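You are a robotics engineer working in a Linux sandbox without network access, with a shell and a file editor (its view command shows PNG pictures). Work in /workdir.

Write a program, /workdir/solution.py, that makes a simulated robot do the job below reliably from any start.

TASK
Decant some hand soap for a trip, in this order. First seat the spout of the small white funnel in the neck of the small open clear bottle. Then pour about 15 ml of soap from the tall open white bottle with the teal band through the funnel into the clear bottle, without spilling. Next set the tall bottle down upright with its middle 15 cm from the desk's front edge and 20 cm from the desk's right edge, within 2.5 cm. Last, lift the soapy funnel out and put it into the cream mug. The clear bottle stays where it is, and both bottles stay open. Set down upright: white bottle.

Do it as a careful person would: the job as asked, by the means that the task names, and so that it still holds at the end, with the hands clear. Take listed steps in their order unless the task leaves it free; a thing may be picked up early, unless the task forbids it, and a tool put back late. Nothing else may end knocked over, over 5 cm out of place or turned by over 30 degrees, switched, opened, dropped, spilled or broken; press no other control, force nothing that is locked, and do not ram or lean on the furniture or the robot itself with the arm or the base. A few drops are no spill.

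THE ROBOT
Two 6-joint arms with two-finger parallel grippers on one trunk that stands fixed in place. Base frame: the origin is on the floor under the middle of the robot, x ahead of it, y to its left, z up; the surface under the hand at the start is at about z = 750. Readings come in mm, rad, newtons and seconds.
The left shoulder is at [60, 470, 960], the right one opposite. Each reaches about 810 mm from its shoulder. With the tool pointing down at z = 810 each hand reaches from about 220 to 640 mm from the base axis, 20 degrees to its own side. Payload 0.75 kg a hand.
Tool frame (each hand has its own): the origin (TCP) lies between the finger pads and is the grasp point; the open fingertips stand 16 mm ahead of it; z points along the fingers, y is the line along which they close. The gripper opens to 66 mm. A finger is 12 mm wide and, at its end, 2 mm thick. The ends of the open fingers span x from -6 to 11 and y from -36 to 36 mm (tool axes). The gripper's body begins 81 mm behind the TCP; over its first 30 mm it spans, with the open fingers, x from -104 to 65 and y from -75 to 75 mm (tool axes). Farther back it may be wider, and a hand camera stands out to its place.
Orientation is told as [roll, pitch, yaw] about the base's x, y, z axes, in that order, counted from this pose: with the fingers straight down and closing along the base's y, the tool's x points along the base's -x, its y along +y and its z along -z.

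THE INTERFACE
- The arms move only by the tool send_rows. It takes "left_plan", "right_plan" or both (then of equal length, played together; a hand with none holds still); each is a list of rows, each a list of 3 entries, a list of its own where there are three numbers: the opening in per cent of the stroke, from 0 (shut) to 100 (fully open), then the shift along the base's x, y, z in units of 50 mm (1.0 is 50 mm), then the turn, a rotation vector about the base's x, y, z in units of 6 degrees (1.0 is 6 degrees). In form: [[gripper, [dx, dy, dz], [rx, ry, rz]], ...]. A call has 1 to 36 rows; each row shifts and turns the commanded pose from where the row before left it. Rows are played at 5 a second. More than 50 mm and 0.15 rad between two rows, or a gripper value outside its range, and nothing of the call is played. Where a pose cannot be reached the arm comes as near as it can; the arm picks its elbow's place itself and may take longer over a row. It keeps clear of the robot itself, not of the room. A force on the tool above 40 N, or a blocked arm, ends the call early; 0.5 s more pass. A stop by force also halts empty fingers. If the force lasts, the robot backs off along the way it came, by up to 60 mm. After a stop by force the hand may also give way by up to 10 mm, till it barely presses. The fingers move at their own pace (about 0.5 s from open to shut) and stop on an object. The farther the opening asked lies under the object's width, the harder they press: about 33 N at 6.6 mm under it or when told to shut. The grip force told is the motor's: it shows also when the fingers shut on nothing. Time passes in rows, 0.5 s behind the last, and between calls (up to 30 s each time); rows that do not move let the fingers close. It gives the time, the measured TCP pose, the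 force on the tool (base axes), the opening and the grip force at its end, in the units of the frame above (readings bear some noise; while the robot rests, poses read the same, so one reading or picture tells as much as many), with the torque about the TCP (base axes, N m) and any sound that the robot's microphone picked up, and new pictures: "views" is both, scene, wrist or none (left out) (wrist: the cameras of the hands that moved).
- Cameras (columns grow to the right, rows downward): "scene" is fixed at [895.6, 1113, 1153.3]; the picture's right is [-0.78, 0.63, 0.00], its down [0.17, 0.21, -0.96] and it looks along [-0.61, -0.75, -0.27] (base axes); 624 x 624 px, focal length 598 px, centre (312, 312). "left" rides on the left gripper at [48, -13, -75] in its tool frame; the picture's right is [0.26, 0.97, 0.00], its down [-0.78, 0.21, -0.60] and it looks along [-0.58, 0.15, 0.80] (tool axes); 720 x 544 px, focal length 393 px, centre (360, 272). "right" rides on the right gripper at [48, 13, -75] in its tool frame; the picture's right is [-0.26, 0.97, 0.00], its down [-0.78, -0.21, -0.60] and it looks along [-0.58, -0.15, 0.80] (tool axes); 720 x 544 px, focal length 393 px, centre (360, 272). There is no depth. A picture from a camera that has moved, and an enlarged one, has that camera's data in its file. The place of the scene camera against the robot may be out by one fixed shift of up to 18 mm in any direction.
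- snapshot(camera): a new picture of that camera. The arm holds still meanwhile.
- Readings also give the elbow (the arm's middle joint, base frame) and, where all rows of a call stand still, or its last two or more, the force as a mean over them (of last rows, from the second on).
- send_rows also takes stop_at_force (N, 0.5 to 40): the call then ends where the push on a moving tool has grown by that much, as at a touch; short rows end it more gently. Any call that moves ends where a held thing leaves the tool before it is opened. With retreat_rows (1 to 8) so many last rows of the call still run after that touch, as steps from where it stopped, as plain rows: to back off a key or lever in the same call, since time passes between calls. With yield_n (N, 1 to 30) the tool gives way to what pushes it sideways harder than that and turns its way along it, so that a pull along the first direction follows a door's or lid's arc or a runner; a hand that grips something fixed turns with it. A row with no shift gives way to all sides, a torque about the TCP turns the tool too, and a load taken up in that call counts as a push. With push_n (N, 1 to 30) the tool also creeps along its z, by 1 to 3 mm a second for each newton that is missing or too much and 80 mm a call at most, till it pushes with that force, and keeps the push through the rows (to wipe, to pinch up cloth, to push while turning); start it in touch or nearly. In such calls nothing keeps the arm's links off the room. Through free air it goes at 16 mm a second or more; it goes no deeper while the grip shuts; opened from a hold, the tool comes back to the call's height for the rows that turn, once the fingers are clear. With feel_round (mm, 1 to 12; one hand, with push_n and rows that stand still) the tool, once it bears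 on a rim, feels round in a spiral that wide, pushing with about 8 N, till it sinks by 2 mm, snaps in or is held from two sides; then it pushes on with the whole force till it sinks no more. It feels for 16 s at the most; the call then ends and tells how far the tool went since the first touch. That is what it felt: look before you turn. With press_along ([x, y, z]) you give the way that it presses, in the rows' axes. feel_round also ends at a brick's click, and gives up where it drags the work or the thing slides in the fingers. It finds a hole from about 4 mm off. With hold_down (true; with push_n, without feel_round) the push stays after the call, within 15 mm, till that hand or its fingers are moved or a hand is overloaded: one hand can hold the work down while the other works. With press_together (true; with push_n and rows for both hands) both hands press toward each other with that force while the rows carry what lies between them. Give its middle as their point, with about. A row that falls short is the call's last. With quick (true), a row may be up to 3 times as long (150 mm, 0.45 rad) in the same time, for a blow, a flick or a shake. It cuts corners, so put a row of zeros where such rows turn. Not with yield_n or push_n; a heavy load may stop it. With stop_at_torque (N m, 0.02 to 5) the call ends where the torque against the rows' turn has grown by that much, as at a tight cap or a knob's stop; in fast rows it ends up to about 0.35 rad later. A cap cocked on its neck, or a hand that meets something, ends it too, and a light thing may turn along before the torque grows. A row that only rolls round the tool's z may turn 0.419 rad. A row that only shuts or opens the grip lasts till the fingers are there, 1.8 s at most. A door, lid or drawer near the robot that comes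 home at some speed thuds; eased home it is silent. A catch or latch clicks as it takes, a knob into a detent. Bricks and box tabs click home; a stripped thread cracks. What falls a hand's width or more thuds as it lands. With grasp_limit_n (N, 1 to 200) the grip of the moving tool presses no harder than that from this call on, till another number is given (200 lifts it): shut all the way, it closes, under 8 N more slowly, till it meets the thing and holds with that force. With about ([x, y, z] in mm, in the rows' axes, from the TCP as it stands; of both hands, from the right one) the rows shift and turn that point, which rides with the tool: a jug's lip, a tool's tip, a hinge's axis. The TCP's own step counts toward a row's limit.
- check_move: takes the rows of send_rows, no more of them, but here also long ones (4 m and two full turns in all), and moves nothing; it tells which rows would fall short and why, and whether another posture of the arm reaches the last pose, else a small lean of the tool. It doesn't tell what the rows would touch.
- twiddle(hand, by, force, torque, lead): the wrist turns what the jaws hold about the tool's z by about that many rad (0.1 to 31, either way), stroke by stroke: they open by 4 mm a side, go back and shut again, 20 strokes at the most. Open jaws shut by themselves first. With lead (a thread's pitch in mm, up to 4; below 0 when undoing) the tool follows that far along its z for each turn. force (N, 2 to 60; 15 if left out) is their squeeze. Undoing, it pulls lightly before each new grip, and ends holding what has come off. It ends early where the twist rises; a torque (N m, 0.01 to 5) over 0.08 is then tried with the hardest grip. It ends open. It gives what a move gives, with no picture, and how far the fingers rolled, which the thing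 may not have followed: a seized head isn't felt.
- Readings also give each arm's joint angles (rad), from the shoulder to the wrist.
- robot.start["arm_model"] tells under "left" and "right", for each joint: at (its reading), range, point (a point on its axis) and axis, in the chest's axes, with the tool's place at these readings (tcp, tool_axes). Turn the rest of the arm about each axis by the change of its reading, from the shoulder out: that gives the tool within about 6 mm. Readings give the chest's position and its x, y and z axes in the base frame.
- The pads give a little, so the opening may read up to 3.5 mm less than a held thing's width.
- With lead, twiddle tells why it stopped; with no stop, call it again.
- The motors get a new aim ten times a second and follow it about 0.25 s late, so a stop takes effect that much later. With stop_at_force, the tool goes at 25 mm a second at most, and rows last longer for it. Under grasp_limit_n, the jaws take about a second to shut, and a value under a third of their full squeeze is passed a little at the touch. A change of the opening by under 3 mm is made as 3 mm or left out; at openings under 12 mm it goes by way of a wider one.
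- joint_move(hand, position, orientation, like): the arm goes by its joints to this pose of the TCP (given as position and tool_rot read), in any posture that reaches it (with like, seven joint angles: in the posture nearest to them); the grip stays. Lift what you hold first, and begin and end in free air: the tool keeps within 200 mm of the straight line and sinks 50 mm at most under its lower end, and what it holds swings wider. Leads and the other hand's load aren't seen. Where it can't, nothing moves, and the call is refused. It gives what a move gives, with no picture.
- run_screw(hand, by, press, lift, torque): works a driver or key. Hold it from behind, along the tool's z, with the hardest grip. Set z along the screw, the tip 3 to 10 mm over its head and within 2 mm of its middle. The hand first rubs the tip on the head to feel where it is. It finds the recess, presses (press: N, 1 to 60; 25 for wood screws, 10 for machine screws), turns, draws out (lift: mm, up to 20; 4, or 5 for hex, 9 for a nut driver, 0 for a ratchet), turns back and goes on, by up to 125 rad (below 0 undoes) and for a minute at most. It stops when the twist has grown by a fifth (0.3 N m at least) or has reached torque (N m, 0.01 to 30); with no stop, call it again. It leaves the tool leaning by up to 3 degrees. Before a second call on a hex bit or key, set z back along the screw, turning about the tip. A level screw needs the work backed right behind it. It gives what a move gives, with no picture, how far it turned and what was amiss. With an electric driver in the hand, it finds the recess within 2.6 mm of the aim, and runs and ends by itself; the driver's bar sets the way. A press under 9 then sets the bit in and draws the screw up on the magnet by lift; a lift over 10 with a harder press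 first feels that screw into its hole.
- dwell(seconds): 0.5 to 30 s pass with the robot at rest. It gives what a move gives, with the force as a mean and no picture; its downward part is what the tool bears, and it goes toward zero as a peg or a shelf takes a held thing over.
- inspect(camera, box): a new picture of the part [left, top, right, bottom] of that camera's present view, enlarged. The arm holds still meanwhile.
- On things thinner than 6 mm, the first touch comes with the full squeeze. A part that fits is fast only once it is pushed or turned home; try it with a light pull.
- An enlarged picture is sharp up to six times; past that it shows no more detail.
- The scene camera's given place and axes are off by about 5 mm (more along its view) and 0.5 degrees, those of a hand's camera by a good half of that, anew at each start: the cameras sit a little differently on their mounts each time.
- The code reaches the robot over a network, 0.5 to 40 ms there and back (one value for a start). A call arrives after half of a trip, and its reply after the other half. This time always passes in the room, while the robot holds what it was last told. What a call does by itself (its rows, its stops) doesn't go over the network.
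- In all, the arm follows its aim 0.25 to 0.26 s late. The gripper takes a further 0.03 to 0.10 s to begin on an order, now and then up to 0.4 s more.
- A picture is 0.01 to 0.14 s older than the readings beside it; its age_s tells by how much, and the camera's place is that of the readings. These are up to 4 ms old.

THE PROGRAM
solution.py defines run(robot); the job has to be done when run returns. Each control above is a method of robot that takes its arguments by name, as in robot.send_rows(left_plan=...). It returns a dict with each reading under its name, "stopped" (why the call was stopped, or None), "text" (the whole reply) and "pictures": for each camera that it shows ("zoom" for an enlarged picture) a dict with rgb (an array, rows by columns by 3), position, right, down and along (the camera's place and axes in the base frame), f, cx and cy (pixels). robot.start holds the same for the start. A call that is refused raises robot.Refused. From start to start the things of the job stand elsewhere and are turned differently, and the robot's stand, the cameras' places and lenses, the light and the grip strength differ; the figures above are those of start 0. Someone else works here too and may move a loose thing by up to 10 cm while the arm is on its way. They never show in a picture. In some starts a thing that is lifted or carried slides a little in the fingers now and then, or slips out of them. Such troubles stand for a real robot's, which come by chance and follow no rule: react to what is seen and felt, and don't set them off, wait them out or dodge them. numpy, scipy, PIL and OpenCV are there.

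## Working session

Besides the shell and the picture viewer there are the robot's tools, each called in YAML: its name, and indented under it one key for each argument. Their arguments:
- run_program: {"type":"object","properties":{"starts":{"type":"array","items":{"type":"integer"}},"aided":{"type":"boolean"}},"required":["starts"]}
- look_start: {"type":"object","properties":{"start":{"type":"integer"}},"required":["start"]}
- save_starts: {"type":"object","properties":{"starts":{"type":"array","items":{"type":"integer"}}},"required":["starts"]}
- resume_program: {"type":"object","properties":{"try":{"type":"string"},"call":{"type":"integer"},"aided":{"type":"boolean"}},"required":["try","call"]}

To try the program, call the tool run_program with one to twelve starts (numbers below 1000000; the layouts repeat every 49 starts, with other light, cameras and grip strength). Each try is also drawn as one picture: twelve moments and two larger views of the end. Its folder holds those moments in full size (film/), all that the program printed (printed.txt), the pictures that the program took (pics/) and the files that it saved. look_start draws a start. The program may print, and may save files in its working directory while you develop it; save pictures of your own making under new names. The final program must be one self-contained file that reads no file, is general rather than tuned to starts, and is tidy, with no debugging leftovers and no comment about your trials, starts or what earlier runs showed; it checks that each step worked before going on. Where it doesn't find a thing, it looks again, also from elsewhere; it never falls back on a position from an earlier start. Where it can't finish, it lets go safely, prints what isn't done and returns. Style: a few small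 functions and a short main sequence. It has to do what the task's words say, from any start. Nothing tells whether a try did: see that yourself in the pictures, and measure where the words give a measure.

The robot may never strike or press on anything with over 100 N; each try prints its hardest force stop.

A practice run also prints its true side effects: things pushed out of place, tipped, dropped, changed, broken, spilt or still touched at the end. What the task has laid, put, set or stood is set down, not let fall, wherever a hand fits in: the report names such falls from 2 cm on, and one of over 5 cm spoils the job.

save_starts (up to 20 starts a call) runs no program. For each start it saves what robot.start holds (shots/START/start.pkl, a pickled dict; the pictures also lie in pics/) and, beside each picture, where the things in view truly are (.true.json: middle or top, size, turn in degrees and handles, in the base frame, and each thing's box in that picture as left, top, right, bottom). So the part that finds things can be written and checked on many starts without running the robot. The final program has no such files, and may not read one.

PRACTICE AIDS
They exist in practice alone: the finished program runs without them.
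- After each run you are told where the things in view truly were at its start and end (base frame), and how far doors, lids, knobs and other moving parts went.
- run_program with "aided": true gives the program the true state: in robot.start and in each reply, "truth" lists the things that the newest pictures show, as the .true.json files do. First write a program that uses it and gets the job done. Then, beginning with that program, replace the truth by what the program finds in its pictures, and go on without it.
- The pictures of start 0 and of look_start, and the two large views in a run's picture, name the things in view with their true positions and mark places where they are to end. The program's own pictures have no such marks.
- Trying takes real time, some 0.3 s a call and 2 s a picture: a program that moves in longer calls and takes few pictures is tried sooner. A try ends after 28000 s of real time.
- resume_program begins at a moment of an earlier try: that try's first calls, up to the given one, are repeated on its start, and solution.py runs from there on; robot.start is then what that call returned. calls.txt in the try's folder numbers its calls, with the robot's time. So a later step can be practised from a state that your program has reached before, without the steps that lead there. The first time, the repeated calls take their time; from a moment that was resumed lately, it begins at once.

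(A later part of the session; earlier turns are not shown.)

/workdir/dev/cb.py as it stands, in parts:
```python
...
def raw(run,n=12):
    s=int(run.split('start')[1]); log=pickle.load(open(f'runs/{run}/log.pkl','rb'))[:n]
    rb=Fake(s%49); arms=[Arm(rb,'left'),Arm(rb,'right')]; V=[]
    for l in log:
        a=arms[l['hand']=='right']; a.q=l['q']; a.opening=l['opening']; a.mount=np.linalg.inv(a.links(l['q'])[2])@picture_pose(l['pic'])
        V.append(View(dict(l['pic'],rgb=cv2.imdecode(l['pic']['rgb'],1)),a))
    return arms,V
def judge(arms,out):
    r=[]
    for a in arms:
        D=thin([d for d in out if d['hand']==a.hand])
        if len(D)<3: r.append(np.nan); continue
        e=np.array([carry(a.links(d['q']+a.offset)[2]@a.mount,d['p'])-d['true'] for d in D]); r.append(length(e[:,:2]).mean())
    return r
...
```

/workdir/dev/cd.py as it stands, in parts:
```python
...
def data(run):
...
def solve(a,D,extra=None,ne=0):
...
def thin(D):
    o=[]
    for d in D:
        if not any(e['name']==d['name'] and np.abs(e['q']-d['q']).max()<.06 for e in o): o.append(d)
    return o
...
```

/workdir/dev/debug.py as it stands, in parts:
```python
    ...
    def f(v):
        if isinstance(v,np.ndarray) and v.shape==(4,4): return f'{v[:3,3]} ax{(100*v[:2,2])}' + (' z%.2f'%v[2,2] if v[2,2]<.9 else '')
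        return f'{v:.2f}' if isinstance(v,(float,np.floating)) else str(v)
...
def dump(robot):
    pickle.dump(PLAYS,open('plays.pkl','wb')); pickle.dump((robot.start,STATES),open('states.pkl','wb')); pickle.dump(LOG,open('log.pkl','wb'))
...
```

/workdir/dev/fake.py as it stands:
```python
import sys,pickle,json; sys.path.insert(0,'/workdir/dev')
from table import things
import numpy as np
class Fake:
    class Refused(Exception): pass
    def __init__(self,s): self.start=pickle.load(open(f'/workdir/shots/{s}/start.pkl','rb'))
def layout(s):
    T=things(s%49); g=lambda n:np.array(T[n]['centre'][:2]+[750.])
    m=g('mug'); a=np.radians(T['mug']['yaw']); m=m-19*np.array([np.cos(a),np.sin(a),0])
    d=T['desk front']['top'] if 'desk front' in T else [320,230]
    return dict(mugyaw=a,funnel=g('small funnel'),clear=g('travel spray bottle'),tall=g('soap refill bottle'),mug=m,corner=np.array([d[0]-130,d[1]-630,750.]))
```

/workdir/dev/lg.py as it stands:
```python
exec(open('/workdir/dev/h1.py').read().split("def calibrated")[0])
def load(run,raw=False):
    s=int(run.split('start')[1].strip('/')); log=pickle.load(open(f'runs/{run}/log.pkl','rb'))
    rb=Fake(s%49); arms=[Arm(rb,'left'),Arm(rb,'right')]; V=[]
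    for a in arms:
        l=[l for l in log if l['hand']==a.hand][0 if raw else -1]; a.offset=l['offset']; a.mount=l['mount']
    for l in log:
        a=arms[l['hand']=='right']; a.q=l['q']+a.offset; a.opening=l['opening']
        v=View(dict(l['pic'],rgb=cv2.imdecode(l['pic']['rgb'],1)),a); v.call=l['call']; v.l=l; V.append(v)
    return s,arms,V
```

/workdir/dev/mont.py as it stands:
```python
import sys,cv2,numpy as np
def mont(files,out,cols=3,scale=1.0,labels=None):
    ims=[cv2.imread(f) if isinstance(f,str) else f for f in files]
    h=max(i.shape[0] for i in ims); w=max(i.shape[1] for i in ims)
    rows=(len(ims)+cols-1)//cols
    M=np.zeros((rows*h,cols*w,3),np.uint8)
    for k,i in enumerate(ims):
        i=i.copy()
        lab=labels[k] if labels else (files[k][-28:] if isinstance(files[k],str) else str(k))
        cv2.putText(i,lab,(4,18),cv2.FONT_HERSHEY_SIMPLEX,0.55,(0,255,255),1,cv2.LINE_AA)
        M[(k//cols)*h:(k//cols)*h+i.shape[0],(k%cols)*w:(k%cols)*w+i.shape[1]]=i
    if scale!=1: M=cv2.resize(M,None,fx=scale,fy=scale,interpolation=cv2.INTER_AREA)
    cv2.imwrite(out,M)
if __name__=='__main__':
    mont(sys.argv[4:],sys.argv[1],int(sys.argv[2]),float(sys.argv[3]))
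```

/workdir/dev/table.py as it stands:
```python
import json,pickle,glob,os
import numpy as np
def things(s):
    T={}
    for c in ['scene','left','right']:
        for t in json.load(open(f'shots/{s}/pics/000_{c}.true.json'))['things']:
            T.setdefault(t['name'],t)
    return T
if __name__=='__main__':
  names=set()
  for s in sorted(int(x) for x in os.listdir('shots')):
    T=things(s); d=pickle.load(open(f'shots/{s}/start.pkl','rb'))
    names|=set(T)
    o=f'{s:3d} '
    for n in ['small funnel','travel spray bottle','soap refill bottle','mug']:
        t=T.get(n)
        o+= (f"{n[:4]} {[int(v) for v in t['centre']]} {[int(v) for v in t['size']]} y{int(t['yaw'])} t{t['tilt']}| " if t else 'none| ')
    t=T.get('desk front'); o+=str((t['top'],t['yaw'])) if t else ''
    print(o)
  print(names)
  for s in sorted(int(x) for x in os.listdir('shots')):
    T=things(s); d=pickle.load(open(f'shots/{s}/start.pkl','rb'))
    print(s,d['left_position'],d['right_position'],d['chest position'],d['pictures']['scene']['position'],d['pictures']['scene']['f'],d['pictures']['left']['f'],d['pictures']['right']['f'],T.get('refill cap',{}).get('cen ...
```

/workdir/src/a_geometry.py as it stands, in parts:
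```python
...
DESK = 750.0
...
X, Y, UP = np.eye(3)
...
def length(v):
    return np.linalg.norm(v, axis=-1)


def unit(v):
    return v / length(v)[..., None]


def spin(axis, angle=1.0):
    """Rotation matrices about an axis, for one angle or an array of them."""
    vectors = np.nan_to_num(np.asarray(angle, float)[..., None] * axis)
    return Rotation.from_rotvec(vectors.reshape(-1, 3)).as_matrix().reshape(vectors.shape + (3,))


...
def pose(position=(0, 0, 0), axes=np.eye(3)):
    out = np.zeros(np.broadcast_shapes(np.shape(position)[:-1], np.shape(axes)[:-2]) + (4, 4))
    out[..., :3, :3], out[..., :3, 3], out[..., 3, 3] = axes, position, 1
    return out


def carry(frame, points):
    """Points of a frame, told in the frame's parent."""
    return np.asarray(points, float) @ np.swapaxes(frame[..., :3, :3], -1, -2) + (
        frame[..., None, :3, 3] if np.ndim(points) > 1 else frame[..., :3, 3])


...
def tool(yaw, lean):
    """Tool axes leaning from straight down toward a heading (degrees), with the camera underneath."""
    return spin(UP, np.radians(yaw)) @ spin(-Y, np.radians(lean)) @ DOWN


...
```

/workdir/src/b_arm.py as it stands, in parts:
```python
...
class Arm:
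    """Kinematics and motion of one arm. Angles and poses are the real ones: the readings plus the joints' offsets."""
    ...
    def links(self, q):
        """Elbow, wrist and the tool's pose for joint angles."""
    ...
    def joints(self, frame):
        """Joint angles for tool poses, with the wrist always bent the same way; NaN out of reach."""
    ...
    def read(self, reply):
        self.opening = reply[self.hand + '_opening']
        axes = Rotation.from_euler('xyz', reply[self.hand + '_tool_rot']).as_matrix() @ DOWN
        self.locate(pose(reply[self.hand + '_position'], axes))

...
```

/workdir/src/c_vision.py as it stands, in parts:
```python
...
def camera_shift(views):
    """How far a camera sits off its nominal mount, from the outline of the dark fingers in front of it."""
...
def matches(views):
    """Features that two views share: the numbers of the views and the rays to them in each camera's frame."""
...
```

```bash
cd /workdir; for r in runs/04[4-8]*; do echo "$r $(grep -E 'calibration|corner' $r/notes.txt | head -2 | awk '{$1="";printf "%s",$0}' | sed 's/  */ /g')"; done; cat dev/cc.py; cat dev/h1.py | head -40
```

```text
runs/044_start0  calibration 8.38 [ 0.7 -0.1 -0. -2. 0.8 0.9] [ 0.5 -0.1 -0. -1.8 1.7 2.3] corner [ 234. -404. 750.] 1.15
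runs/044_start21  calibration 14.85 [ 0.2 0. 0. -0.7 1.5 -0.9] [-0.1 0.1 0.1 0.4 2.5 -3.3] corner [ 232. -452. 750.] 1.22
runs/044_start35  calibration 1.11 [-0.6 -0. -0.1 1.5 0.3 -0.1] [ 1.3 0.1 -0. -3.5 -2.9 2.5] corner [ 170. -350. 750.] 0.65
runs/044_start5  calibration 2.47 [-0.7 -0.2 -0.1 2.6 0.8 3.4] [-0.9 -0. -0. 5.2 0.5 -3. ] corner [ 210. -404. 750.] 0.51
runs/045_start15  calibration 1.18 [-0.5 -0.1 -0. 1.5 0.9 -1. ] [-0. -0. 0. 0.8 -0.7 2.4] corner 136.00 -448.00 0.66 0.63
runs/045_start39  calibration 2.02 [ 0.7 -0.2 -0.2 -1.1 -1.4 2.2] [ 0.1 -0.2 -0.1 -0. 0.2 -2.4] corner 194.00 -352.00 0.66 0.77
runs/045_start5  calibration 2.74 [-1. 0. -0. 2.9 1.1 3.5] [-0.8 0. -0. 5.5 0.7 -3. ] corner 136.00 -402.00 0.65 0.64
runs/045_start8  calibration 15.32 [ 0.9 0. -0. -1.8 -0. 0.7] [ 0.3 0.1 0.1 -2.1 2. 0.4] corner 192.00 -454.00 0.64 0.74
runs/046_start54  calibration 1.11 [-1.2 0.1 -0.1 2.9 1.1 3.6] [-2.3 0.1 -0.3 6.7 1. -4.8] corner 136.00 -396.00 0.65 0.63
runs/046_start61  calibration 3.29 [ 0.9 -0.1 -0. -3. 0.1 -1. ] [ 0.9 0. 0.1 -1.6 0.2 0.8] corner 190.00 -452.00 0.67 0.81
runs/046_start64  calibration 1.49 [-0.7 0. 0.1 1.8 0.8 -1.2] [-0. -0. 0. 0.8 -0.6 2.7] corner 134.00 -450.00 0.63 0.65
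runs/046_start71  calibration 25.49 [ 1. -0. 0.1 -2.9 1.7 -0.6] [-0.2 -0. 0. 1.5 0.8 5.8] corner 186.00 -446.00 0.66 0.72
runs/046_start72  calibration 9.31 [ 1.1 0.1 0.1 -3.9 1.5 -0.5] [-0.9 -0. -0.1 5. 0. -1.1] corner 232.00 -396.00 0.64 0.79
runs/046_start96  calibration 1.79 [ 1.8 0.1 -0.1 -5.2 1.1 2.9] [-0.6 -0.1 -0.1 2.3 1.7 0.8] corner 186.00 -350.00 0.66 0.75
runs/047_start96 
runs/048_start50  calibration 0.90 [ 0.3 0.2 -0. 0.3 -2.2 1.4] [-0.4 0.1 0. 0.3 -0.2 -1.8] corner 148.00 -352.00 0.64 0.69
runs/048_start52  calibration 2.73 [-0. -0.1 -0.1 -0.5 -0. 1.2] [ 1.9 -0.1 -0.1 -4.4 -0.5 2.5] corner 186.00 -352.00 0.65 0.79
runs/048_start53  calibration 7.82 [-1.1 0. -0.2 2.3 1.2 0.5] [-0.4 -0. -0.2 2.5 -1.2 -1.2] corner 182.00 -400.00 0.64 0.69
runs/048_start57  calibration 4.45 [ 1.2 -0. -0.1 -1.9 -0.1 1.3] [ 0.5 0.4 0.4 -2.2 1.6 1. ] corner 196.00 -456.00 0.64 0.75
runs/048_start59  calibration 7.65 [ 1.4 0.2 -0. -2.6 -1.3 -0.4] [-1.2 0. -0. 2.5 2.3 -0.9] corner 248.00 -402.00 0.67 0.73
runs/048_start66  calibration 4.00 [-0.6 -0. -0.1 1.1 0.9 -0.4] [ 0.4 0.1 -0. -0.8 -0. -1.4] corner 186.00 -450.00 0.65 0.77
runs/048_start70  calibration 10.75 [ 0.5 0.1 0. -0.7 1.5 -0.6] [-0.2 0. -0. 0.5 2.7 -3.4] corner 236.00 -452.00 0.66 0.79
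runs/048_start73  calibration 6.82 [ 0.4 0.1 -0. -1.5 1.4 0.6] [ 0.5 0.1 -0.1 0.1 -0.3 0.6] corner 186.00 -448.00 0.65 0.74
runs/048_start77  calibration 8.72 [ 0.2 -0.2 -0.1 -0.7 2. 1.3] [-0.2 0. 0. 2.1 0.3 2.5] corner 230.00 -398.00 0.65 0.79
runs/048_start81  calibration 20.21 [-1.5 -0.1 -0.2 4.2 1.6 0.7] [-0.1 0.1 -0. 1.6 -0.5 -2.3] corner 234.00 -398.00 0.66 0.84
runs/048_start86  calibration 6.58 [ 0.1 0.1 0. -0.4 1.2 -2.1] [ 0.5 0. 0. -0.7 0.1 -3.3] corner 236.00 -350.00 0.66 0.77
runs/048_start90  calibration 18.33 [ 1.6 0.2 0. -3.1 -2.1 0.6] [-1.9 -0.2 -0. 3.8 2.9 -0.1] corner 252.00 -404.00 0.67 0.72
exec(open('/workdir/dev/cb.py').read().split("if __name__=='__main__':\n  for run in sys.argv[1:]:\n    arms,V=raw")[0])
C=pickle.load(open('dev/cc.pkl','rb')) if os.path.exists('dev/cc.pkl') else {}
for run in RUNS:
    if run not in C:
        arms,V=raw(run); C[run]=dict(m=list(matches(V)),q=[v.q for v in V],mounts=[pose(camera_shift([v for v in V if v.arm is a]))@a.mount for a in arms],out=data(run)[1])
pickle.dump(C,open('dev/cc.pkl','wb'))
def cal(run,usual=(0.015, 0.006, 0.006, 0.04, 0.03, 0.045, 0.005, 0.005, 0.005),w=.3,tols=np.geomspace(40,1.2,16),hw=1.,view=0,m=None):
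    c=C[run]; rb=Fake(0); arms=[Arm(rb,'left'),Arm(rb,'right')]; first,second,a,b=m or c['m']; usual=np.array(usual); q=np.array(c['q'])
    def cams(x):
        p=x[:18].reshape(2,9)*usual
        o=np.concatenate([arm.links(q[6*i:6*i+6]+p[i,:6])[2]@c['mounts'][i]@pose(axes=spin(p[i,6:])) for i,arm in enumerate(arms)])
        return o@pose(axes=spin(x[18:].reshape(12,3)*view)) if view else o
    def misfit(x):
        cameras=cams(x)
        u, v = (np.einsum('nij,nj->ni', cameras[k, :3, :3], rays) for k, rays in ((first, a), (second, b)))
        base, across = cameras[second, :3, 3] - cameras[first, :3, 3], np.cross(u, v)
        apart = np.sum(base * across, 1) / np.hypot(length(np.cross(base, u)), length(np.cross(base, v)))
        height = cameras[first, 2, 3] + u[:, 2] * np.sum(np.cross(base, v) * across, 1) / length(across) ** 2
        return np.r_[apart * 393, (height - DESK) * length(across)*hw]
    x=np.zeros(18+36*bool(view))
    for tolerance in tols:
        miss = misfit(x)
        weight = w / tolerance / (1 + (miss / tolerance) ** 2)
        slopes = np.array([(misfit(x + e / 1000) - miss) * 1000 * weight for e in np.eye(len(x))])
        x -= np.linalg.solve(slopes @ slopes.T + np.eye(len(x)), slopes @ (miss * weight) + x)
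    p=x[:18].reshape(2,9)*usual
    for i,arm in enumerate(arms): arm.offset=p[i,:6]; arm.mount=c['mounts'][i]@pose(axes=spin(p[i,6:]))
    return arms,x
def bench(tag,**k):
    r=np.array([judge(cal(run,**k)[0],C[run]['out']) for run in RUNS]).ravel(); print(f'{tag:22s} {np.nanmean(r):.1f}',' '.join(f'{v:.0f}' for v in r),flush=True)
if __name__=='__main__':
    bench('base')
    bench('w1',w=1)
    bench('w1 slow',w=1,tols=np.geomspace(40,1.2,40))
    bench('w1 tol3',w=1,tols=np.geomspace(40,3,24))
    U=(0.025, 0.008, 0.01, 0.05, 0.03, 0.05, 0.005, 0.005, 0.005)
    bench('loose',usual=U)
    bench('loose w1',usual=U,w=1,tols=np.geomspace(40,1.5,30))
    bench('loose w1 view',usual=U,w=1,tols=np.geomspace(40,1.5,30),view=.002)
import os,glob,time; os.chdir('/workdir')
exec(''.join(open(f).read() for f in sorted(glob.glob('src/[abc]_*.py'))))
from fake import *
from mont import mont
np.set_printoptions(precision=1,suppress=True,linewidth=200)
SH=dict(funnel=FUNNEL,clear=CLEAR,tall=TALL,mug=MUG)
def overlay(v,items,k=1):
    im=cv2.resize(np.clip(v.light[...,::-1],0,255).astype(np.uint8),None,fx=k,fy=k,interpolation=cv2.INTER_CUBIC).copy()
    for shape,f in items:
        pts,_=outline(shape,carry(np.linalg.inv(f),v.eye),2.0)
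        for x,y in (v.project(carry(f,pts))+0.5)*k-0.5: cv2.circle(im,(int(round(x)),int(round(y))),1 if k>2 else 0,(0,255,0),-1)
    return im
def calibrated(f):
    s=int(f.split('start')[1].split('/')[0]); log=pickle.load(open(f,'rb'))
    rb=Fake(s%49); arms=[Arm(rb,'left'),Arm(rb,'right')]
    for a,l in zip(arms,log): a.mount=np.linalg.inv(l['pose'])@picture_pose(l['pic'])
    V=[]
    for l in log:
        a=arms[l['hand']=='right']; a.q=l['q']; a.opening=l['opening']; V.append(View(l['pic'],a))
    return s,arms,V,calibrate(arms,V)
if __name__=='__main__':
  for f in sorted(glob.glob(sys.argv[1]+'*/log.pkl')):
    t=time.time(); s,arms,V,med=calibrated(f); P=layout(s)
    print(s,round(time.time()-t,1),round(med,2),*[np.degrees(a.offset) for a in arms])
    xs,ys=combinations(np.arange(200,660,4),np.arange(-330,520,4)); places=pose(np.c_[xs,ys,0*xs+DESK])
    o='    '
    for n,sh in SH.items():
        t=time.time(); sc=search(V,sh,places,4); d=length(places[:,:3,3]-P[n]); k=np.argmax(np.where(d<10,sc,-9)); j=np.argmax(np.where(d>25,sc,-9))
        o+=f'{n} {sc[k]:.2f} {places[k,:2,3]-P[n][:2]} false {sc[j]:.2f} {places[j,:2,3]} ({time.time()-t:.0f}s) | '
    print(o)
```

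```bash
cd /workdir; python3 - <<'E'
exec(open('/workdir/dev/lg.py').read())
s,arms,V=load('048_start57')
print([(v.call,v.arm.hand) for v in V[:15]])
ims=[cv2.resize(np.clip(v.light[::-1,::-1,::-1]*1.1,0,255).astype(np.uint8),None,fx=.5,fy=.5,interpolation=cv2.INTER_AREA) for v in V[:13]]
ims+=[0*ims[0]]*3
cv2.imwrite('dev/m.png',np.vstack([np.hstack(ims[i:i+4]) for i in range(0,16,4)]))
E
```

```text
Traceback (most recent call last):
  File "<stdin>", line 1, in <module>
  File "<string>", line 1, in <module>
  File "<string>", line 3, in <module>
ModuleNotFoundError: No module named 'fake'
```

```bash
cd /workdir; export PYTHONPATH=$PYTHONPATH:dev; python3 - <<'E'
import sys
exec(open('/workdir/dev/lg.py').read())
s,arms,V=load('048_start57')
print([(v.call,v.arm.hand) for v in V[:15]])
ims=[cv2.resize(np.clip(v.light[::-1,::-1,::-1]*1.1,0,255).astype(np.uint8),None,fx=.5,fy=.5,interpolation=cv2.INTER_AREA) for v in V[:13]]
ims+=[0*ims[0]]*3
cv2.imwrite('dev/m.png',np.vstack([np.hstack(ims[i:i+4]) for i in range(0,16,4)]))
E
cat dev/cb.py
```

```text
[(8, 'left'), (10, 'left'), (12, 'left'), (14, 'left'), (16, 'left'), (18, 'left'), (20, 'right'), (22, 'right'), (24, 'right'), (26, 'right'), (28, 'right'), (30, 'right'), (32, 'left'), (36, 'right'), (38, 'right')]
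"""Calibration bench: error of the see-data under a calibration made from the survey views."""
exec(open('/workdir/dev/cd.py').read().split("if __name__")[0])
RUNS='039_start12 039_start3 044_start0 044_start5 044_start21 044_start35 045_start5 045_start8 045_start15 045_start39'.split()+[d[5:] for d in sorted(glob.glob('runs/04[6-9]*')+glob.glob('runs/05*')) if os.path.exists(d+'/log.pkl')]
def raw(run,n=12):
    s=int(run.split('start')[1]); log=pickle.load(open(f'runs/{run}/log.pkl','rb'))[:n]
    rb=Fake(s%49); arms=[Arm(rb,'left'),Arm(rb,'right')]; V=[]
    for l in log:
        a=arms[l['hand']=='right']; a.q=l['q']; a.opening=l['opening']; a.mount=np.linalg.inv(a.links(l['q'])[2])@picture_pose(l['pic'])
        V.append(View(dict(l['pic'],rgb=cv2.imdecode(l['pic']['rgb'],1)),a))
    return arms,V
def judge(arms,out):
    r=[]
    for a in arms:
        D=thin([d for d in out if d['hand']==a.hand])
        if len(D)<3: r.append(np.nan); continue
        e=np.array([carry(a.links(d['q']+a.offset)[2]@a.mount,d['p'])-d['true'] for d in D]); r.append(length(e[:,:2]).mean())
    return r
def residuals(V,first,second,a,b):
    cameras=np.array([v.arm.links(v.q+v.arm.offset)[2]@v.arm.mount for v in V])
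    u, v = (np.einsum('nij,nj->ni', cameras[k, :3, :3], rays) for k, rays in ((first, a), (second, b)))
    base, across = cameras[second, :3, 3] - cameras[first, :3, 3], np.cross(u, v)
    apart = np.sum(base * across, 1) / np.hypot(length(np.cross(base, u)), length(np.cross(base, v)))*393
    P=cameras[first,:3,3]+u*(np.sum(np.cross(base, v) * across, 1) / length(across) ** 2)[:,None]
    return apart,P
if __name__=='__main__':
  for run in sys.argv[1:]:
    arms,V=raw(run); _,out=data(run); m=list(matches(V)); calibrate(arms,V)
    for tag in ('est','true'):
        if tag=='true':
            for a in arms:
                D=thin([d for d in out if d['hand']==a.hand]); x,_=solve(a,D); a.offset=x[:6]; a.mount=D[0]['mount']@pose(x[9:12]*200,spin(x[6:9]))
        r,P=residuals(V,*m); kind=(m[0]>=6)*1+(m[1]>=6)
        print(run,tag,np.round(judge(arms,out),1),[f'{n}: {np.sum(kind==k)} <1.5:{np.sum(np.abs(r[kind==k])<1.5)} <5:{np.sum(np.abs(r[kind==k])<5)} desk:{np.sum((np.abs(r)<5)&(kind==k)&(np.abs(P[:,2]-750)<8))}' for k,n in enumerate(('LL','LR','RR'))])
```

View /workdir/dev/m.png

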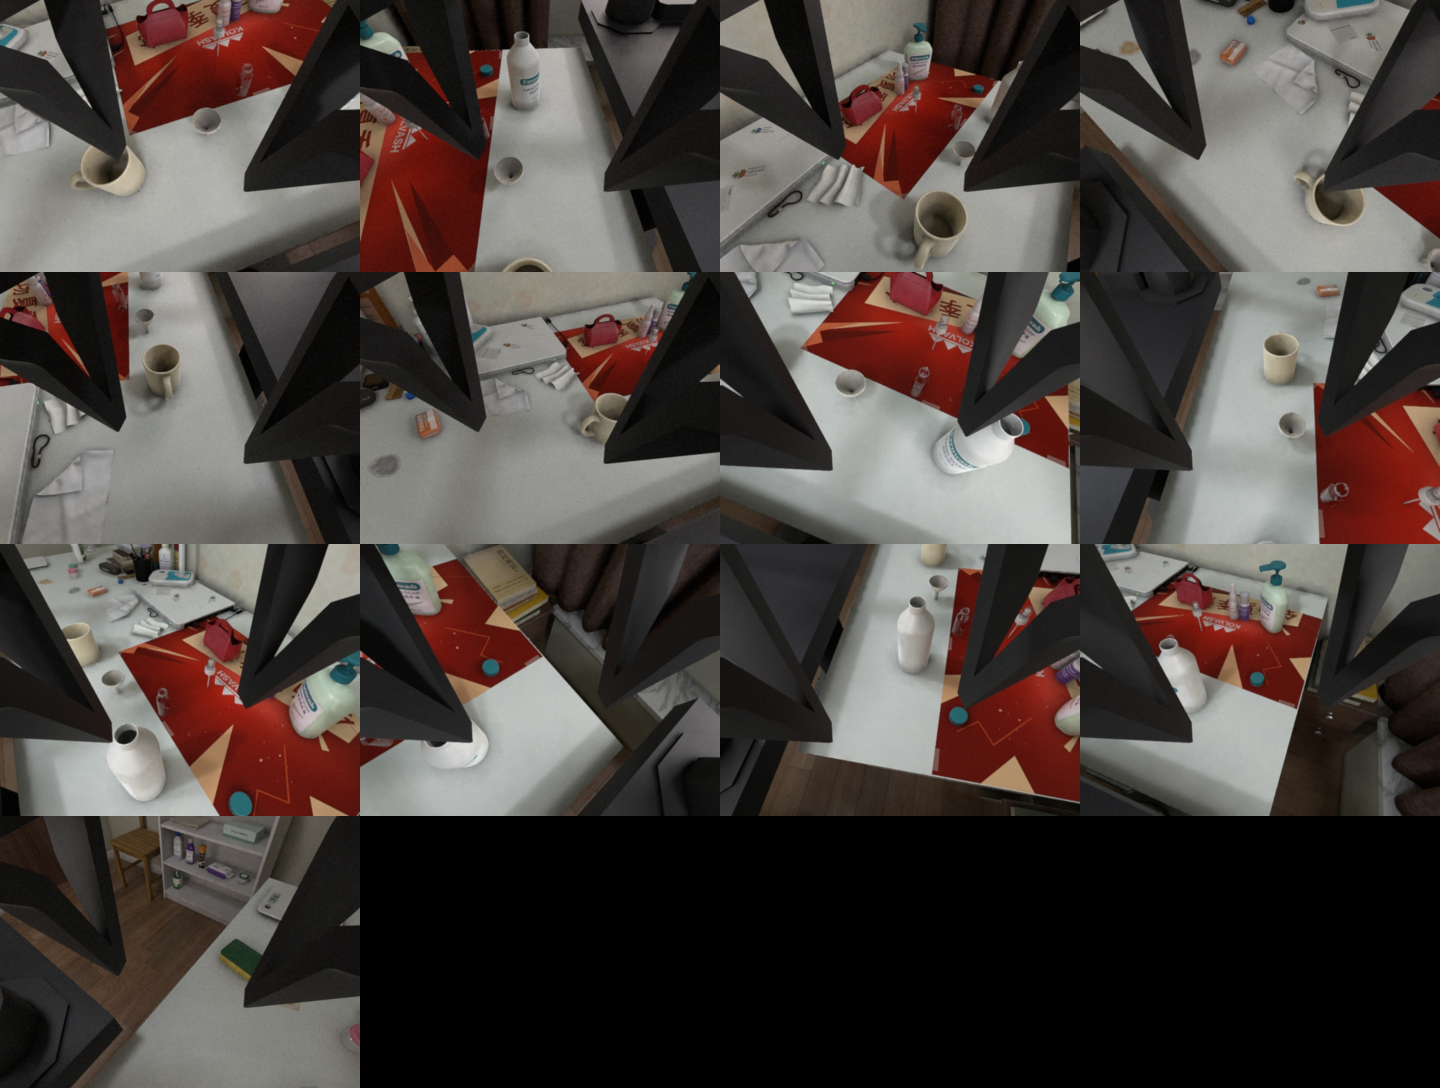

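```bash
cd /workdir; export PYTHONPATH=$PYTHONPATH:dev; cat dev/fake.py; cat > dev/po.py <<'E'
import sys
exec(open('/workdir/dev/cd.py').read().split("if __name__")[0])
RUNS=[d[5:] for d in sorted(glob.glob('runs/04[4-8]*')) if os.path.exists(d+'/log.pkl') and '047' not in d]
R=[]
for run in RUNS:
    arms,out=data(run)
    for h in arms:
        D=thin([d for d in out if d['hand']==h])
        if len(D)<8: continue
        a=arms[h]; x,e=solve(a,D); e0=length(np.array([d['err'] for d in D]))
        q0=a.q
        dp=a.links(q0+x[:6])[2][:3,3]-a.links(q0)[2][:3,3]
        qs=np.array([d['q'] for d in D]); dps=a.links(qs+x[:6])[2][:,:3,3]-a.links(qs)[2][:,:3,3]
        print(run[4:],h[0],len(D),'%.1f>%.1f'%(e0.mean(),length(e).mean()),np.degrees(D[0]['offset']),'->',np.degrees(x[:6]),'start',dp,'work',dps.mean(0))
        R.append((a.side,x))
pickle.dump(R,open('dev/po.pkl','wb'))
E
python3 dev/po.py
```

```text
import sys,pickle,json; sys.path.insert(0,'/workdir/dev')
from table import things
import numpy as np
class Fake:
    class Refused(Exception): pass
    def __init__(self,s): self.start=pickle.load(open(f'/workdir/shots/{s}/start.pkl','rb'))
def layout(s):
    T=things(s%49); g=lambda n:np.array(T[n]['centre'][:2]+[750.])
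    m=g('mug'); a=np.radians(T['mug']['yaw']); m=m-19*np.array([np.cos(a),np.sin(a),0])
    d=T['desk front']['top'] if 'desk front' in T else [320,230]
    return dict(mugyaw=a,funnel=g('small funnel'),clear=g('travel spray bottle'),tall=g('soap refill bottle'),mug=m,corner=np.array([d[0]-130,d[1]-630,750.]))
start0 l 13 4.2>1.7 [ 0.7 -0.1 -0.  -2.   0.8  0.9] -> [ 0.5  0.5 -0.6 -2.1  1.   0.9] start [2.6 2.3 0.1] work [-1.2 -3.3  1.7]
start0 r 11 5.5>1.1 [ 0.5 -0.1 -0.  -1.8  1.7  2.3] -> [ 0.2  0.5 -0.8 -1.5  1.6  2.3] start [ 1.6 -4.3  0.8] work [0.3 3.3 4.4]
start21 r 18 9.8>1.4 [-0.1  0.1  0.1  0.4  2.5 -3.3] -> [-0.8  0.5 -1.   1.   2.6 -3.5] start [-2.9 -4.   2.4] work [ 4.2 -7.6  1.6]
start35 l 10 4.3>1.6 [-0.6 -0.  -0.1  1.5  0.3 -0.1] -> [-0.6 -0.  -0.   1.4  0.6  0.2] start [-1.1  1.7  0.5] work [3.6 4.5 0.2]
start35 r 11 11.7>2.3 [ 1.3  0.1 -0.  -3.5 -2.9  2.5] -> [ 1.9 -0.   1.1 -4.2 -3.3  3.1] start [ 6.   5.8 -5.2] work [-12.4  18.   -9. ]
start15 l 8 3.4>1.4 [-0.5 -0.1 -0.   1.5  0.9 -1. ] -> [-0.3 -0.4  0.5  1.4  0.5 -1.2] start [-3.3  1.8  1.7] work [0.1 2.9 1.5]
start15 r 17 3.2>1.3 [-0.  -0.   0.   0.8 -0.7  2.4] -> [-0.2 -0.1  0.2  0.8 -0.7  2.2] start [ 0.2  2.1 -0.6] work [ 0.6 -1.4 -2.1]
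start39 l 14 5.7>1.7 [ 0.7 -0.2 -0.2 -1.1 -1.4  2.2] -> [ 0.8 -0.7  1.1 -1.1 -2.1  1.9] start [ 0.9 -3.  -0.9] work [-2.7 -0.9 -0.7]
start39 r 16 1.9>1.6 [ 0.1 -0.2 -0.1 -0.   0.2 -2.4] -> [ 0.1 -0.2 -0.1 -0.   0.2 -2.4] start [-0.8 -0.5  1.7] work [-0.3  0.4  2.3]
start5 l 15 4.8>1.5 [-1.   0.  -0.   2.9  1.1  3.5] -> [-1.2 -0.1  0.1  3.   0.8  3.6] start [-2.2  2.3  0.3] work [4.8 4.1 1.4]
start5 r 17 19.4>1.1 [-0.8  0.  -0.   5.5  0.7 -3. ] -> [-2.5 -0.4  0.5  6.6  1.  -4.7] start [-5.7 -3.   1.8] work [ 12.8 -28.1  -4.9]
start8 l 17 2.9>1.1 [ 0.9  0.  -0.  -1.8 -0.   0.7] -> [ 1.   0.5 -0.5 -2.1  0.1  0.7] start [-0.6 -2.2 -1.9] work [-6.1 -7.9 -1.2]
start8 r 13 7.0>1.9 [ 0.3  0.1  0.1 -2.1  2.   0.4] -> [ 0.2  0.1 -0.5 -2.   1.9  0.1] start [ 0.4 -7.3  1.9] work [-0.2  3.3  6.6]
start54 l 13 3.9>1.1 [-1.2  0.1 -0.1  2.9  1.1  3.6] -> [-1.2  0.  -0.1  2.9  0.9  3.7] start [-2.2  2.2  0.6] work [3.8 2.6 2.2]
start54 r 11 5.2>0.7 [-2.3  0.1 -0.3  6.7  1.  -4.8] -> [-2.6 -0.1  0.   6.6  1.2 -5.6] start [-4.7 -2.3  2.1] work [ 15.5 -23.8  -1.7]
start61 l 17 4.1>0.9 [ 0.9 -0.1 -0.  -3.   0.1 -1. ] -> [ 1.1  0.5 -0.3 -3.1 -0.  -1.2] start [ 1.6 -1.2 -2.4] work [-9.8 -7.3 -4.4]
start61 r 16 4.1>1.2 [ 0.9  0.   0.1 -1.6  0.2  0.8] -> [ 0.4  0.2 -0.4 -1.6  0.5  1. ] start [ 1.7 -2.   0.8] work [-0.6  4.1  1.4]
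start64 l 12 3.4>1.6 [-0.7  0.   0.1  1.8  0.8 -1.2] -> [-0.7 -0.2  0.4  1.6  0.6 -0.9] start [-0.9  3.   0.4] work [ 1.9  4.6 -0.2]
start64 r 15 2.4>1.2 [-0.  -0.   0.   0.8 -0.6  2.7] -> [ 0.1 -0.3  0.4  0.7 -0.9  2.8] start [-1.4  2.9 -0.3] work [-0.4 -1.1 -1.4]
start71 l 8 7.4>2.9 [ 1.  -0.   0.1 -2.9  1.7 -0.6] -> [ 0.8  0.2 -0.4 -3.3  1.7 -0.4] start [-0.1  5.6  0.5] work [-5.3  1.8 -3.6]
start71 r 19 5.6>0.8 [-0.2 -0.   0.   1.5  0.8  5.8] -> [-0.8 -0.  -0.1  1.6  0.7  5.9] start [-2.  -0.9  0.8] work [ 3.3 -7.   0.4]
start72 l 14 7.7>1.4 [ 1.1  0.1  0.1 -3.9  1.5 -0.5] -> [ 1.1  1.3 -1.5 -3.8  1.7 -0.8] start [ 4.2  1.6 -2.2] work [-10.1  -5.1  -8.9]
start72 r 19 8.6>1.5 [-0.9 -0.  -0.1  5.   0.  -1.1] -> [-1.8 -0.3  0.7  4.9 -0.5 -0.9] start [-3.2  2.3 -0.5] work [  7.1 -15.7  -3.2]
start96 l 14 6.1>1.1 [ 1.8  0.1 -0.1 -5.2  1.1  2.9] -> [ 1.8  0.5 -0.5 -5.4  0.8  2.7] start [ 4.4  3.5 -0.3] work [-3.8 -7.2 -1.4]
start96 r 12 7.9>1.3 [-0.6 -0.1 -0.1  2.3  1.7  0.8] -> [-1.2  0.2 -0.3  2.5  1.7  0. ] start [-1.9 -4.4  0.3] work [  8.  -12.1   0.9]
start50 l 13 5.8>1.5 [ 0.3  0.2 -0.   0.3 -2.2  1.4] -> [ 0.5 -0.7  1.5  0.2 -2.8  1.5] start [-1.2 -5.3 -2.7] work [-3.2 -4.  -0.5]
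start50 r 12 4.3>1.1 [-0.4  0.1  0.   0.3 -0.2 -1.8] -> [ 0.  -0.   0.1  0.2 -0.3 -1.6] start [-0.1  1.  -0.4] work [-0.2  0.  -0.9]
start52 l 13 4.0>1.3 [-0.  -0.1 -0.1 -0.5 -0.   1.2] -> [ 0.2 -0.1  0.6 -0.7 -0.7  1.8] start [ 0.8  0.3 -2. ] work [-1.  -0.3 -1.5]
start52 r 16 3.8>1.0 [ 1.9 -0.1 -0.1 -4.4 -0.5  2.5] -> [ 1.9  0.4 -0.1 -4.5 -0.7  2.1] start [ 3.   2.7 -1.8] work [-11.2  19.8   0.8]
start53 l 10 3.1>1.8 [-1.1  0.  -0.2  2.3  1.2  0.5] -> [-1.1  0.2 -0.3  2.1  1.1  0.5] start [0.7 3.5 0.6] work [4.5 2.8 3.7]
start53 r 29 147.0>147.0 [-0.4 -0.  -0.2  2.5 -1.2 -1.2] -> [ 4.8 -7.4  1.1  8.1  4.8 -4.5] start [-69.    5.9  43. ] work [-39.   18.9  51.1]
start57 l 10 7.2>0.9 [ 1.2 -0.  -0.1 -1.9 -0.1  1.3] -> [ 1.   0.4 -0.7 -1.7  0.2  0.9] start [-1.5 -2.4  0.3] work [-5.9 -8.   1.4]
start57 r 15 15.4>1.6 [ 0.5  0.4  0.4 -2.2  1.6  1. ] -> [-0.   1.1 -1.6 -1.5  2.4 -0.3] start [ 2.7 -4.9  0.7] work [4.8 3.8 4.7]
start59 l 14 3.6>1.7 [ 1.4  0.2 -0.  -2.6 -1.3 -0.4] -> [ 1.1  0.5 -0.3 -2.5 -1.1 -0.4] start [ 3.5 -4.8 -1.8] work [ -2.5 -10.1  -0.6]
start59 r 12 4.8>0.9 [-1.2  0.  -0.   2.5  2.3 -0.9] -> [-1.5  0.2 -0.4  2.8  2.3 -1.5] start [-3.  -5.5  1.1] work [  9.2 -15.2   2.7]
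start66 l 15 2.0>1.5 [-0.6 -0.  -0.1  1.1  0.9 -0.4] -> [-0.5  0.1 -0.4  1.1  1.  -0.5] start [-1.6  1.6  1.2] work [4.1 2.2 2.5]
start66 r 13 1.9>1.0 [ 0.4  0.1 -0.  -0.8 -0.  -1.4] -> [ 0.3  0.5 -0.3 -0.8  0.1 -1.3] start [ 1.4  0.7 -1.8] work [-1.   3.9 -1.5]
start70 r 19 9.1>1.9 [-0.2  0.  -0.   0.5  2.7 -3.4] -> [-0.8  0.5 -1.2  1.1  2.6 -3.3] start [-2.7 -3.6  2.7] work [ 4.4 -7.2  1.5]
start73 l 16 5.6>1.5 [ 0.4  0.1 -0.  -1.5  1.4  0.6] -> [ 0.3  0.8 -0.9 -1.5  1.5  0.5] start [ 0.9  2.8 -1.6] work [-2.  -1.6 -2.6]
start73 r 12 4.7>1.4 [ 0.5  0.1 -0.1  0.1 -0.3  0.6] -> [-0.1  0.7 -0.3  0.1 -0.4  0.4] start [ 2.2  2.9 -4. ] work [ 1.3  0.4 -5.1]
start77 l 14 6.0>1.4 [ 0.2 -0.2 -0.1 -0.7  2.   1.3] -> [ 0.   0.2 -0.4 -0.5  1.8  1.6] start [-1.1  4.8  0.8] work [1.7 3.4 0.5]
start77 r 12 7.2>1.0 [-0.2  0.   0.   2.1  0.3  2.5] -> [-1.1  0.1 -0.1  2.4  0.3  2.2] start [-0.6 -0.2 -0.4] work [ 5.8 -9.8 -1.8]
start81 l 15 3.8>1.6 [-1.5 -0.1 -0.2  4.2  1.6  0.7] -> [-1.7 -0.  -0.1  4.   1.6  0.6] start [-3.7  3.6  1.1] work [11.6 16.1 -1.3]
start81 r 15 6.0>1.7 [-0.1  0.1 -0.   1.6 -0.5 -2.3] -> [-1.   0.1  0.4  2.  -0.5 -1.6] start [ 0.8  0.8 -2.9] work [ 3.9 -8.7 -5.7]
start86 l 14 6.3>1.3 [ 0.1  0.1  0.  -0.4  1.2 -2.1] -> [-0.   0.1 -0.3 -0.5  1.2 -2.2] start [-0.7  3.7  1.1] work [-0.4  2.   0.5]
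start86 r 13 2.7>1.0 [ 0.5  0.   0.  -0.7  0.1 -3.3] -> [ 0.2  0.4 -0.2 -0.9 -0.1 -3.3] start [ 2.3 -0.  -2. ] work [-0.7  3.  -1.8]
start90 l 13 3.3>1.4 [ 1.6  0.2  0.  -3.1 -2.1  0.6] -> [ 1.8  0.1  0.  -3.3 -1.5  0.3] start [ 1.6 -5.7 -0.5] work [ -9.1 -18.4   1.4]
start90 r 12 8.9>1.3 [-1.9 -0.2 -0.   3.8  2.9 -0.1] -> [-2.2  0.3 -1.3  4.6  3.8 -0. ] start [-3.3 -9.1  5.4] work [ 14.3 -21.6   8.2]
```

```bash
cd /workdir; export PYTHONPATH=$PYTHONPATH:dev; cat > dev/po2.py <<'E'
import sys
exec(open('/workdir/dev/cd.py').read().split("if __name__")[0])
R=[r for r in pickle.load(open('dev/po.pkl','rb')) if abs(r[1][1])<.05]
rb=Fake(0); A={1:Arm(rb,'left'),-1:Arm(rb,'right')}
print([np.degrees(Arm(Fake(s),h).q) for s in (0,1,2) for h in('left','right')])
X_=np.array([x[:6] for s,x in R]); print(np.degrees(X_).std(0),np.degrees(X_).mean(0)); np.set_printoptions(precision=2); print(np.corrcoef(X_.T))
for d in (0,30,60,80,100,130,160,200):
    E=[]
    for s,x in R:
        a=A[s]; f0=a.links(a.q)[2]; f1=a.links(a.q+x[:6])[2]
        e=carry(f1,-d*UP)-carry(f0,-d*UP); r=unit((f0[:3,3]-a.shoulder)*[1,1,0]); E.append([e@r,e@np.cross(UP,r)*s,e[2]])
    print(d,np.mean(E,0),np.std(E,0))
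print('mount',np.degrees(np.array([x[6:9] for s,x in R])).std(0),np.array([x[9:12] for s,x in R]).std(0)*200)
u,sv,vt=np.linalg.svd(np.degrees(X_-X_.mean(0))/np.sqrt(len(X_)),full_matrices=False); print(sv); print(vt)
E
python3 dev/po2.py
```

```text
[array([ 59.9,  12.1,  68.5,  -0. , 100. ,  59.8]), array([50.5,  8.7, 83.8, -0. , 88.1, 50.3]), array([51. , 12.3, 79.1, -0. , 89.4, 51. ]), array([52. , 17. , 72.1, -0.1, 91.4, 51.9]), array([ 49.7,   4.4,  75.5,  -0. , 100.5,  49.6]), array([54.6, 30.5, 50.9,  0.1, 99.3, 54.5])]
[1.1 0.4 0.6 2.7 1.4 2.2] [-0.1  0.2 -0.2  0.1  0.5  0.1]
[[ 1.    0.31 -0.02 -0.97 -0.48  0.33]
 [ 0.31  1.   -0.85 -0.47  0.43 -0.06]
 [-0.02 -0.85  1.    0.2  -0.79  0.17]
 [-0.97 -0.47  0.2   1.    0.3  -0.3 ]
 [-0.48  0.43 -0.79  0.3   1.   -0.29]
 [ 0.33 -0.06  0.17 -0.3  -0.29  1.  ]]
0 [-0.86  0.42 -0.01] [3.38 2.66 1.82]
30 [-0.62  0.5  -0.05] [2.92 1.96 1.8 ]
60 [-0.37  0.59 -0.1 ] [2.49 2.18 1.79]
80 [-0.21  0.65 -0.13] [2.24 2.76 1.78]
100 [-0.05  0.7  -0.15] [2.03 3.51 1.77]
130 [ 0.19  0.79 -0.2 ] [1.81 4.78 1.76]
160 [ 0.44  0.88 -0.24] [1.76 6.12 1.76]
200 [ 0.76  0.99 -0.3 ] [1.96 7.96 1.75]
mount [0.17 0.21 0.16] [1.31 1.71 1.66]
[3.15 2.05 1.4  0.32 0.15 0.08]
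[[-0.34 -0.04  0.01  0.83  0.19 -0.4 ]
 [-0.12 -0.08  0.12  0.4  -0.15  0.88]
 [ 0.11 -0.17  0.38  0.11 -0.86 -0.25]
 [-0.03  0.69 -0.59  0.13 -0.4   0.02]
 [-0.77  0.38  0.43 -0.29 -0.02 -0.  ]
 [-0.52 -0.59 -0.55 -0.19 -0.21 -0.  ]]
```

```bash
cd /workdir; export PYTHONPATH=$PYTHONPATH:dev; cat >> dev/po2.py <<'E'
def errs(p):
    E=[]
    for s,x in R:
        a=A[s]; f=pose([p[0],p[1]*s,p[2]],tool(p[3]*s,p[4])); q=a.joints(f)
        E.append(a.links(q+x[:6])[2][:3,3]-f[:3,3])
    return np.nan_to_num(np.array(E),nan=50)
for p0 in ([300,150,1050,0,0],[350,300,950,0,0],[400,300,900,0,0]):
    r=least_squares(lambda p:errs(np.r_[p[0],p0[1],p[1],0,0]).ravel(),[p0[0],p0[2]],x_scale=50,diff_step=1e-3); print(p0,r.x,errs(np.r_[r.x[0],p0[1],r.x[1],0,0]).std(0))
    r=least_squares(lambda p:errs(np.r_[p[0],p0[1],p[1],p[2],p[3]]).ravel(),[p0[0],p0[2],-40,1],x_scale=[50,50,10,10]); print(p0,r.x,errs(np.r_[r.x[0],p0[1],r.x[1:]]).std(0))
print(errs([300,150,1050,0,0]).std(0),errs([330,140,1050,0,0]).std(0),errs([250,400,1090,0,0]).std(0),errs([400,200,850,0,0]).std(0))
P=np.array([[Arm(Fake(s),h).pose[:3,3] for h in('left','right')] for s in range(49)]); print(P.mean(0),P.std(0))
E
python3 dev/po2.py | tail -12
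```

```text
 [-0.77  0.38  0.43 -0.29 -0.02 -0.  ]
 [-0.52 -0.59 -0.55 -0.19 -0.21 -0.  ]]
[300, 150, 1050, 0, 0] [ 60.07 794.57] [1.57 2.64 1.22]
[300, 150, 1050, 0, 0] [  60.03 1031.27  -97.57   44.15] [0.96 1.77 1.39]
[350, 300, 950, 0, 0] [ 60.23 773.03] [0.89 2.63 0.66]
[350, 300, 950, 0, 0] [189.82 904.75 -57.36  38.01] [1.28 1.17 1.12]
[400, 300, 900, 0, 0] [ 60.23 773.03] [0.89 2.63 0.66]
[400, 300, 900, 0, 0] [189.82 904.75 -57.36  38.01] [1.28 1.17 1.12]
[3.11 3.22 1.79] [2.77 3.38 1.8 ] [4.66 4.77 2.2 ] [1.77 3.04 1.67]
[[ 313.62  116.1  1061.22]
 [ 316.08 -148.96 1065.12]] [[30.45 48.49 28.59]
 [34.95 57.09 26.15]]
```

```bash
cd /workdir; export PYTHONPATH=$PYTHONPATH:dev; cat > dev/cc2.py <<'E'
import sys
exec(open('/workdir/dev/cb.py').read().split("if __name__=='__main__':\n  for run in sys.argv[1:]:\n    arms,V=raw")[0])
RUNS=[r for r in RUNS if r[:3] not in('047','049') and os.path.exists(f'runs/{r}/notes.txt') and 'calibration' in open(f'runs/{r}/notes.txt').read()]
C=pickle.load(open('dev/cc.pkl','rb')) if os.path.exists('dev/cc.pkl') else {}
for run in RUNS:
    if run not in C:
        arms,V=raw(run); C[run]=dict(m=list(matches(V)),q=[v.q for v in V],mounts=[pose(camera_shift([v for v in V if v.arm is a]))@a.mount for a in arms],out=data(run)[1])
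pickle.dump(C,open('dev/cc.pkl','wb'))
for run in RUNS: C[run]['out']=[d for d in C[run]['out'] if length(d['err'])<45]
R=[r for r in pickle.load(open('dev/po.pkl','rb')) if abs(r[1][1])<.05]; XS=np.array([x[:6] for s,x in R])
def cal(run,usual=(0.02, 0.005, 0.005, 0.05, 0.03, 0.05),mu=.004,ref=None,sig=3,w=.7,tols=np.geomspace(40,2,20),hw=1.,view=0,shift=0):
    c=C[run]; rb=Fake(int(run.split('start')[1])%49); arms=[Arm(rb,'left'),Arm(rb,'right')]; first,second,a,b=c['m']; q=np.array(c['q'])
    Ls=[]
    for arm in arms:
        P=np.diag(np.array(usual)**-2.)
        if ref=='emp': P=np.linalg.inv(XS.T@XS/len(XS)*1.3)
        elif ref is not None:
            q0=arm.q if ref=='start' else arm.joints(pose([ref[0],ref[1]*arm.side,ref[2]],tool(ref[3]*arm.side,ref[4])))
            J=(arm.links(q0+np.eye(6)/1000)[2][:,:3,3]-arm.links(q0)[2][:3,3])*1000/sig; P=P+J@J.T
        Ls.append(np.linalg.cholesky(np.linalg.inv(P)))
    def st(x): return [(L@p[:6],m@pose(p[9:]*shift,spin(p[6:9]*mu))) for L,m,p in zip(Ls,c['mounts'],x[:24].reshape(2,12))]
    def cams(x):
        o=np.concatenate([arm.links(q[6*i:6*i+6]+s[0])[2]@s[1] for i,(arm,s) in enumerate(zip(arms,st(x)))])
        return o@pose(axes=spin(x[24:].reshape(12,3)*view)) if view else o
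    def misfit(x):
        cameras=cams(x)
        u, v = (np.einsum('nij,nj->ni', cameras[k, :3, :3], rays) for k, rays in ((first, a), (second, b)))
        base, across = cameras[second, :3, 3] - cameras[first, :3, 3], np.cross(u, v)
        apart = np.sum(base * across, 1) / np.hypot(length(np.cross(base, u)), length(np.cross(base, v)))
        height = cameras[first, 2, 3] + u[:, 2] * np.sum(np.cross(base, v) * across, 1) / length(across) ** 2
        return np.r_[apart * 393, (height - DESK) * length(across)*hw]
    x=np.zeros(24+36*bool(view))
    for tolerance in tols:
        miss = misfit(x)
        weight = w / tolerance / (1 + (miss / tolerance) ** 2)
        slopes = np.array([(misfit(x + e / 1000) - miss) * 1000 * weight for e in np.eye(len(x))])
        x -= np.linalg.solve(slopes @ slopes.T + np.eye(len(x)), slopes @ (miss * weight) + x)
    for arm,s in zip(arms,st(x)): arm.offset,arm.mount=s
    return arms,x
def bench(tag,**k):
    r=np.array([judge(cal(run,**k)[0],C[run]['out']) for run in RUNS]).ravel(); print(f'{tag:22s} {np.nanmean(r):.2f} rms {np.sqrt(np.nanmean(r**2)):.2f} worst',np.sort(r[r>0])[::-1][:8],flush=True)
if __name__=='__main__':
    print(len(RUNS))
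    bench('base')
    U=(0.03,0.012,0.015,0.06,0.035,0.05)
    bench('start3',usual=U,ref='start',sig=3)
    bench('fixed2',usual=U,ref=(300,300,850,0,0),sig=2)
    bench('best1.2',usual=U,ref=(190,300,905,-57,38),sig=1.2)
    bench('emp',ref='emp')
    bench('emp w.3',ref='emp',w=.3)
    bench('emp w.3 shift',ref='emp',w=.3,shift=1.5)
    bench('emp w.15',ref='emp',w=.15)
E
time python3 dev/cc2.py
```

```text
28
base                   4.99 rms 5.47 worst [9.9 9.2 8.9 8.5 8.2 8.  8.  7.9]
start3                 4.25 rms 4.73 worst [9.3 8.3 7.9 7.4 7.2 7.  6.8 6.7]
fixed2                 3.79 rms 4.18 worst [7.8 7.5 6.6 6.4 6.  6.  5.9 5.8]
best1.2                2.94 rms 3.10 worst [5.9 4.5 4.5 4.4 4.2 4.2 4.  3.8]
emp                    2.84 rms 3.05 worst [6.4 5.3 4.7 4.3 4.2 4.1 4.1 4.1]
emp w.3                2.65 rms 2.84 worst [5.8 5.7 4.7 4.5 4.  4.  3.9 3.9]
emp w.3 shift          2.65 rms 2.82 worst [5.7 5.4 4.5 4.4 4.  3.7 3.7 3.6]
emp w.15               4.63 rms 6.12 worst [24.7 17.3 10.9  9.9  8.8  8.6  8.2  7.7]
real	2m37.500s
user	2m47.260s
sys	0m3.307s
```

```bash
cd /workdir; export PYTHONPATH=$PYTHONPATH:dev; python3 - <<'E'
import sys,re
s=open('dev/cc2.py').read()
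s=s.replace("q0=arm.q if ref=='start' else","q0=np.array(ref) if len(ref)==6 else arm.q if ref=='start' else")
s=s.split("if __name__=='__main__':\n    print")[0]
open('dev/cc2.py','w').write(s)
exec(s)
A={1:Arm(Fake(0),'left'),-1:Arm(Fake(0),'right')}
def errs(p):
    q=np.array([0,p[0],p[1],0,p[2],0]); return np.array([A[s].links(q+x[:6])[2][:3,3]-A[s].links(q)[2][:3,3] for s,x in R])
np.set_printoptions(precision=2)
r=least_squares(lambda p:errs(p).ravel(),[-.3,2,.8]); print(r.x,errs(r.x).std(0),errs(r.x).mean(0)); p=np.round(r.x,1); print(p,errs(p).std(0))
ref=(0,p[0],p[1],0,p[2],0)
U=(0.03,0.012,0.015,0.06,0.035,0.05)
bench('1.2 w.7',usual=U,ref=ref,sig=1.2)
bench('1.2 w.4',usual=U,ref=ref,sig=1.2,w=.4)
bench('1.0 w.5',usual=U,ref=ref,sig=1.,w=.5)
U=(0.03,0.008,0.012,0.06,0.035,0.05)
bench('tight 1.2 w.5',usual=U,ref=ref,sig=1.2,w=.5)
bench('tight 1.2 w.5 mu3',usual=U,ref=ref,sig=1.2,w=.5,mu=.003)
bench('tight 1.2 w.5 t60',usual=U,ref=ref,sig=1.2,w=.5,tols=np.geomspace(60,2,24))
bench('tight 1.2 w.5 t3',usual=U,ref=ref,sig=1.2,w=.7,tols=np.geomspace(40,3,20))
E
```

```text
[-0.2   3.27  0.04] [2.56 0.33 0.1 ] [-0.84  0.02 -0.01]
[-0.2  3.3  0. ] [2.56 0.38 0.11]
1.2 w.7                3.66 rms 4.00 worst [8.01 7.52 7.19 6.47 6.07 5.75 5.68 5.57]
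1.2 w.4                3.94 rms 4.68 worst [15.27 10.53  8.72  8.7   7.52  6.22  5.86  5.85]
1.0 w.5                3.71 rms 4.24 worst [11.87  9.21  8.03  7.88  5.85  5.65  5.56  5.48]
tight 1.2 w.5          3.76 rms 4.31 worst [13.23  9.12  7.86  7.8   6.17  5.56  5.55  5.35]
tight 1.2 w.5 mu3      3.68 rms 4.20 worst [12.23  9.35  7.65  7.48  5.53  5.48  5.39  5.34]
tight 1.2 w.5 t60      3.74 rms 4.28 worst [13.01  9.06  7.82  7.69  6.11  5.54  5.4   5.35]
tight 1.2 w.5 t3       3.70 rms 4.11 worst [9.56 8.46 8.28 7.39 6.05 5.53 5.44 5.42]
```

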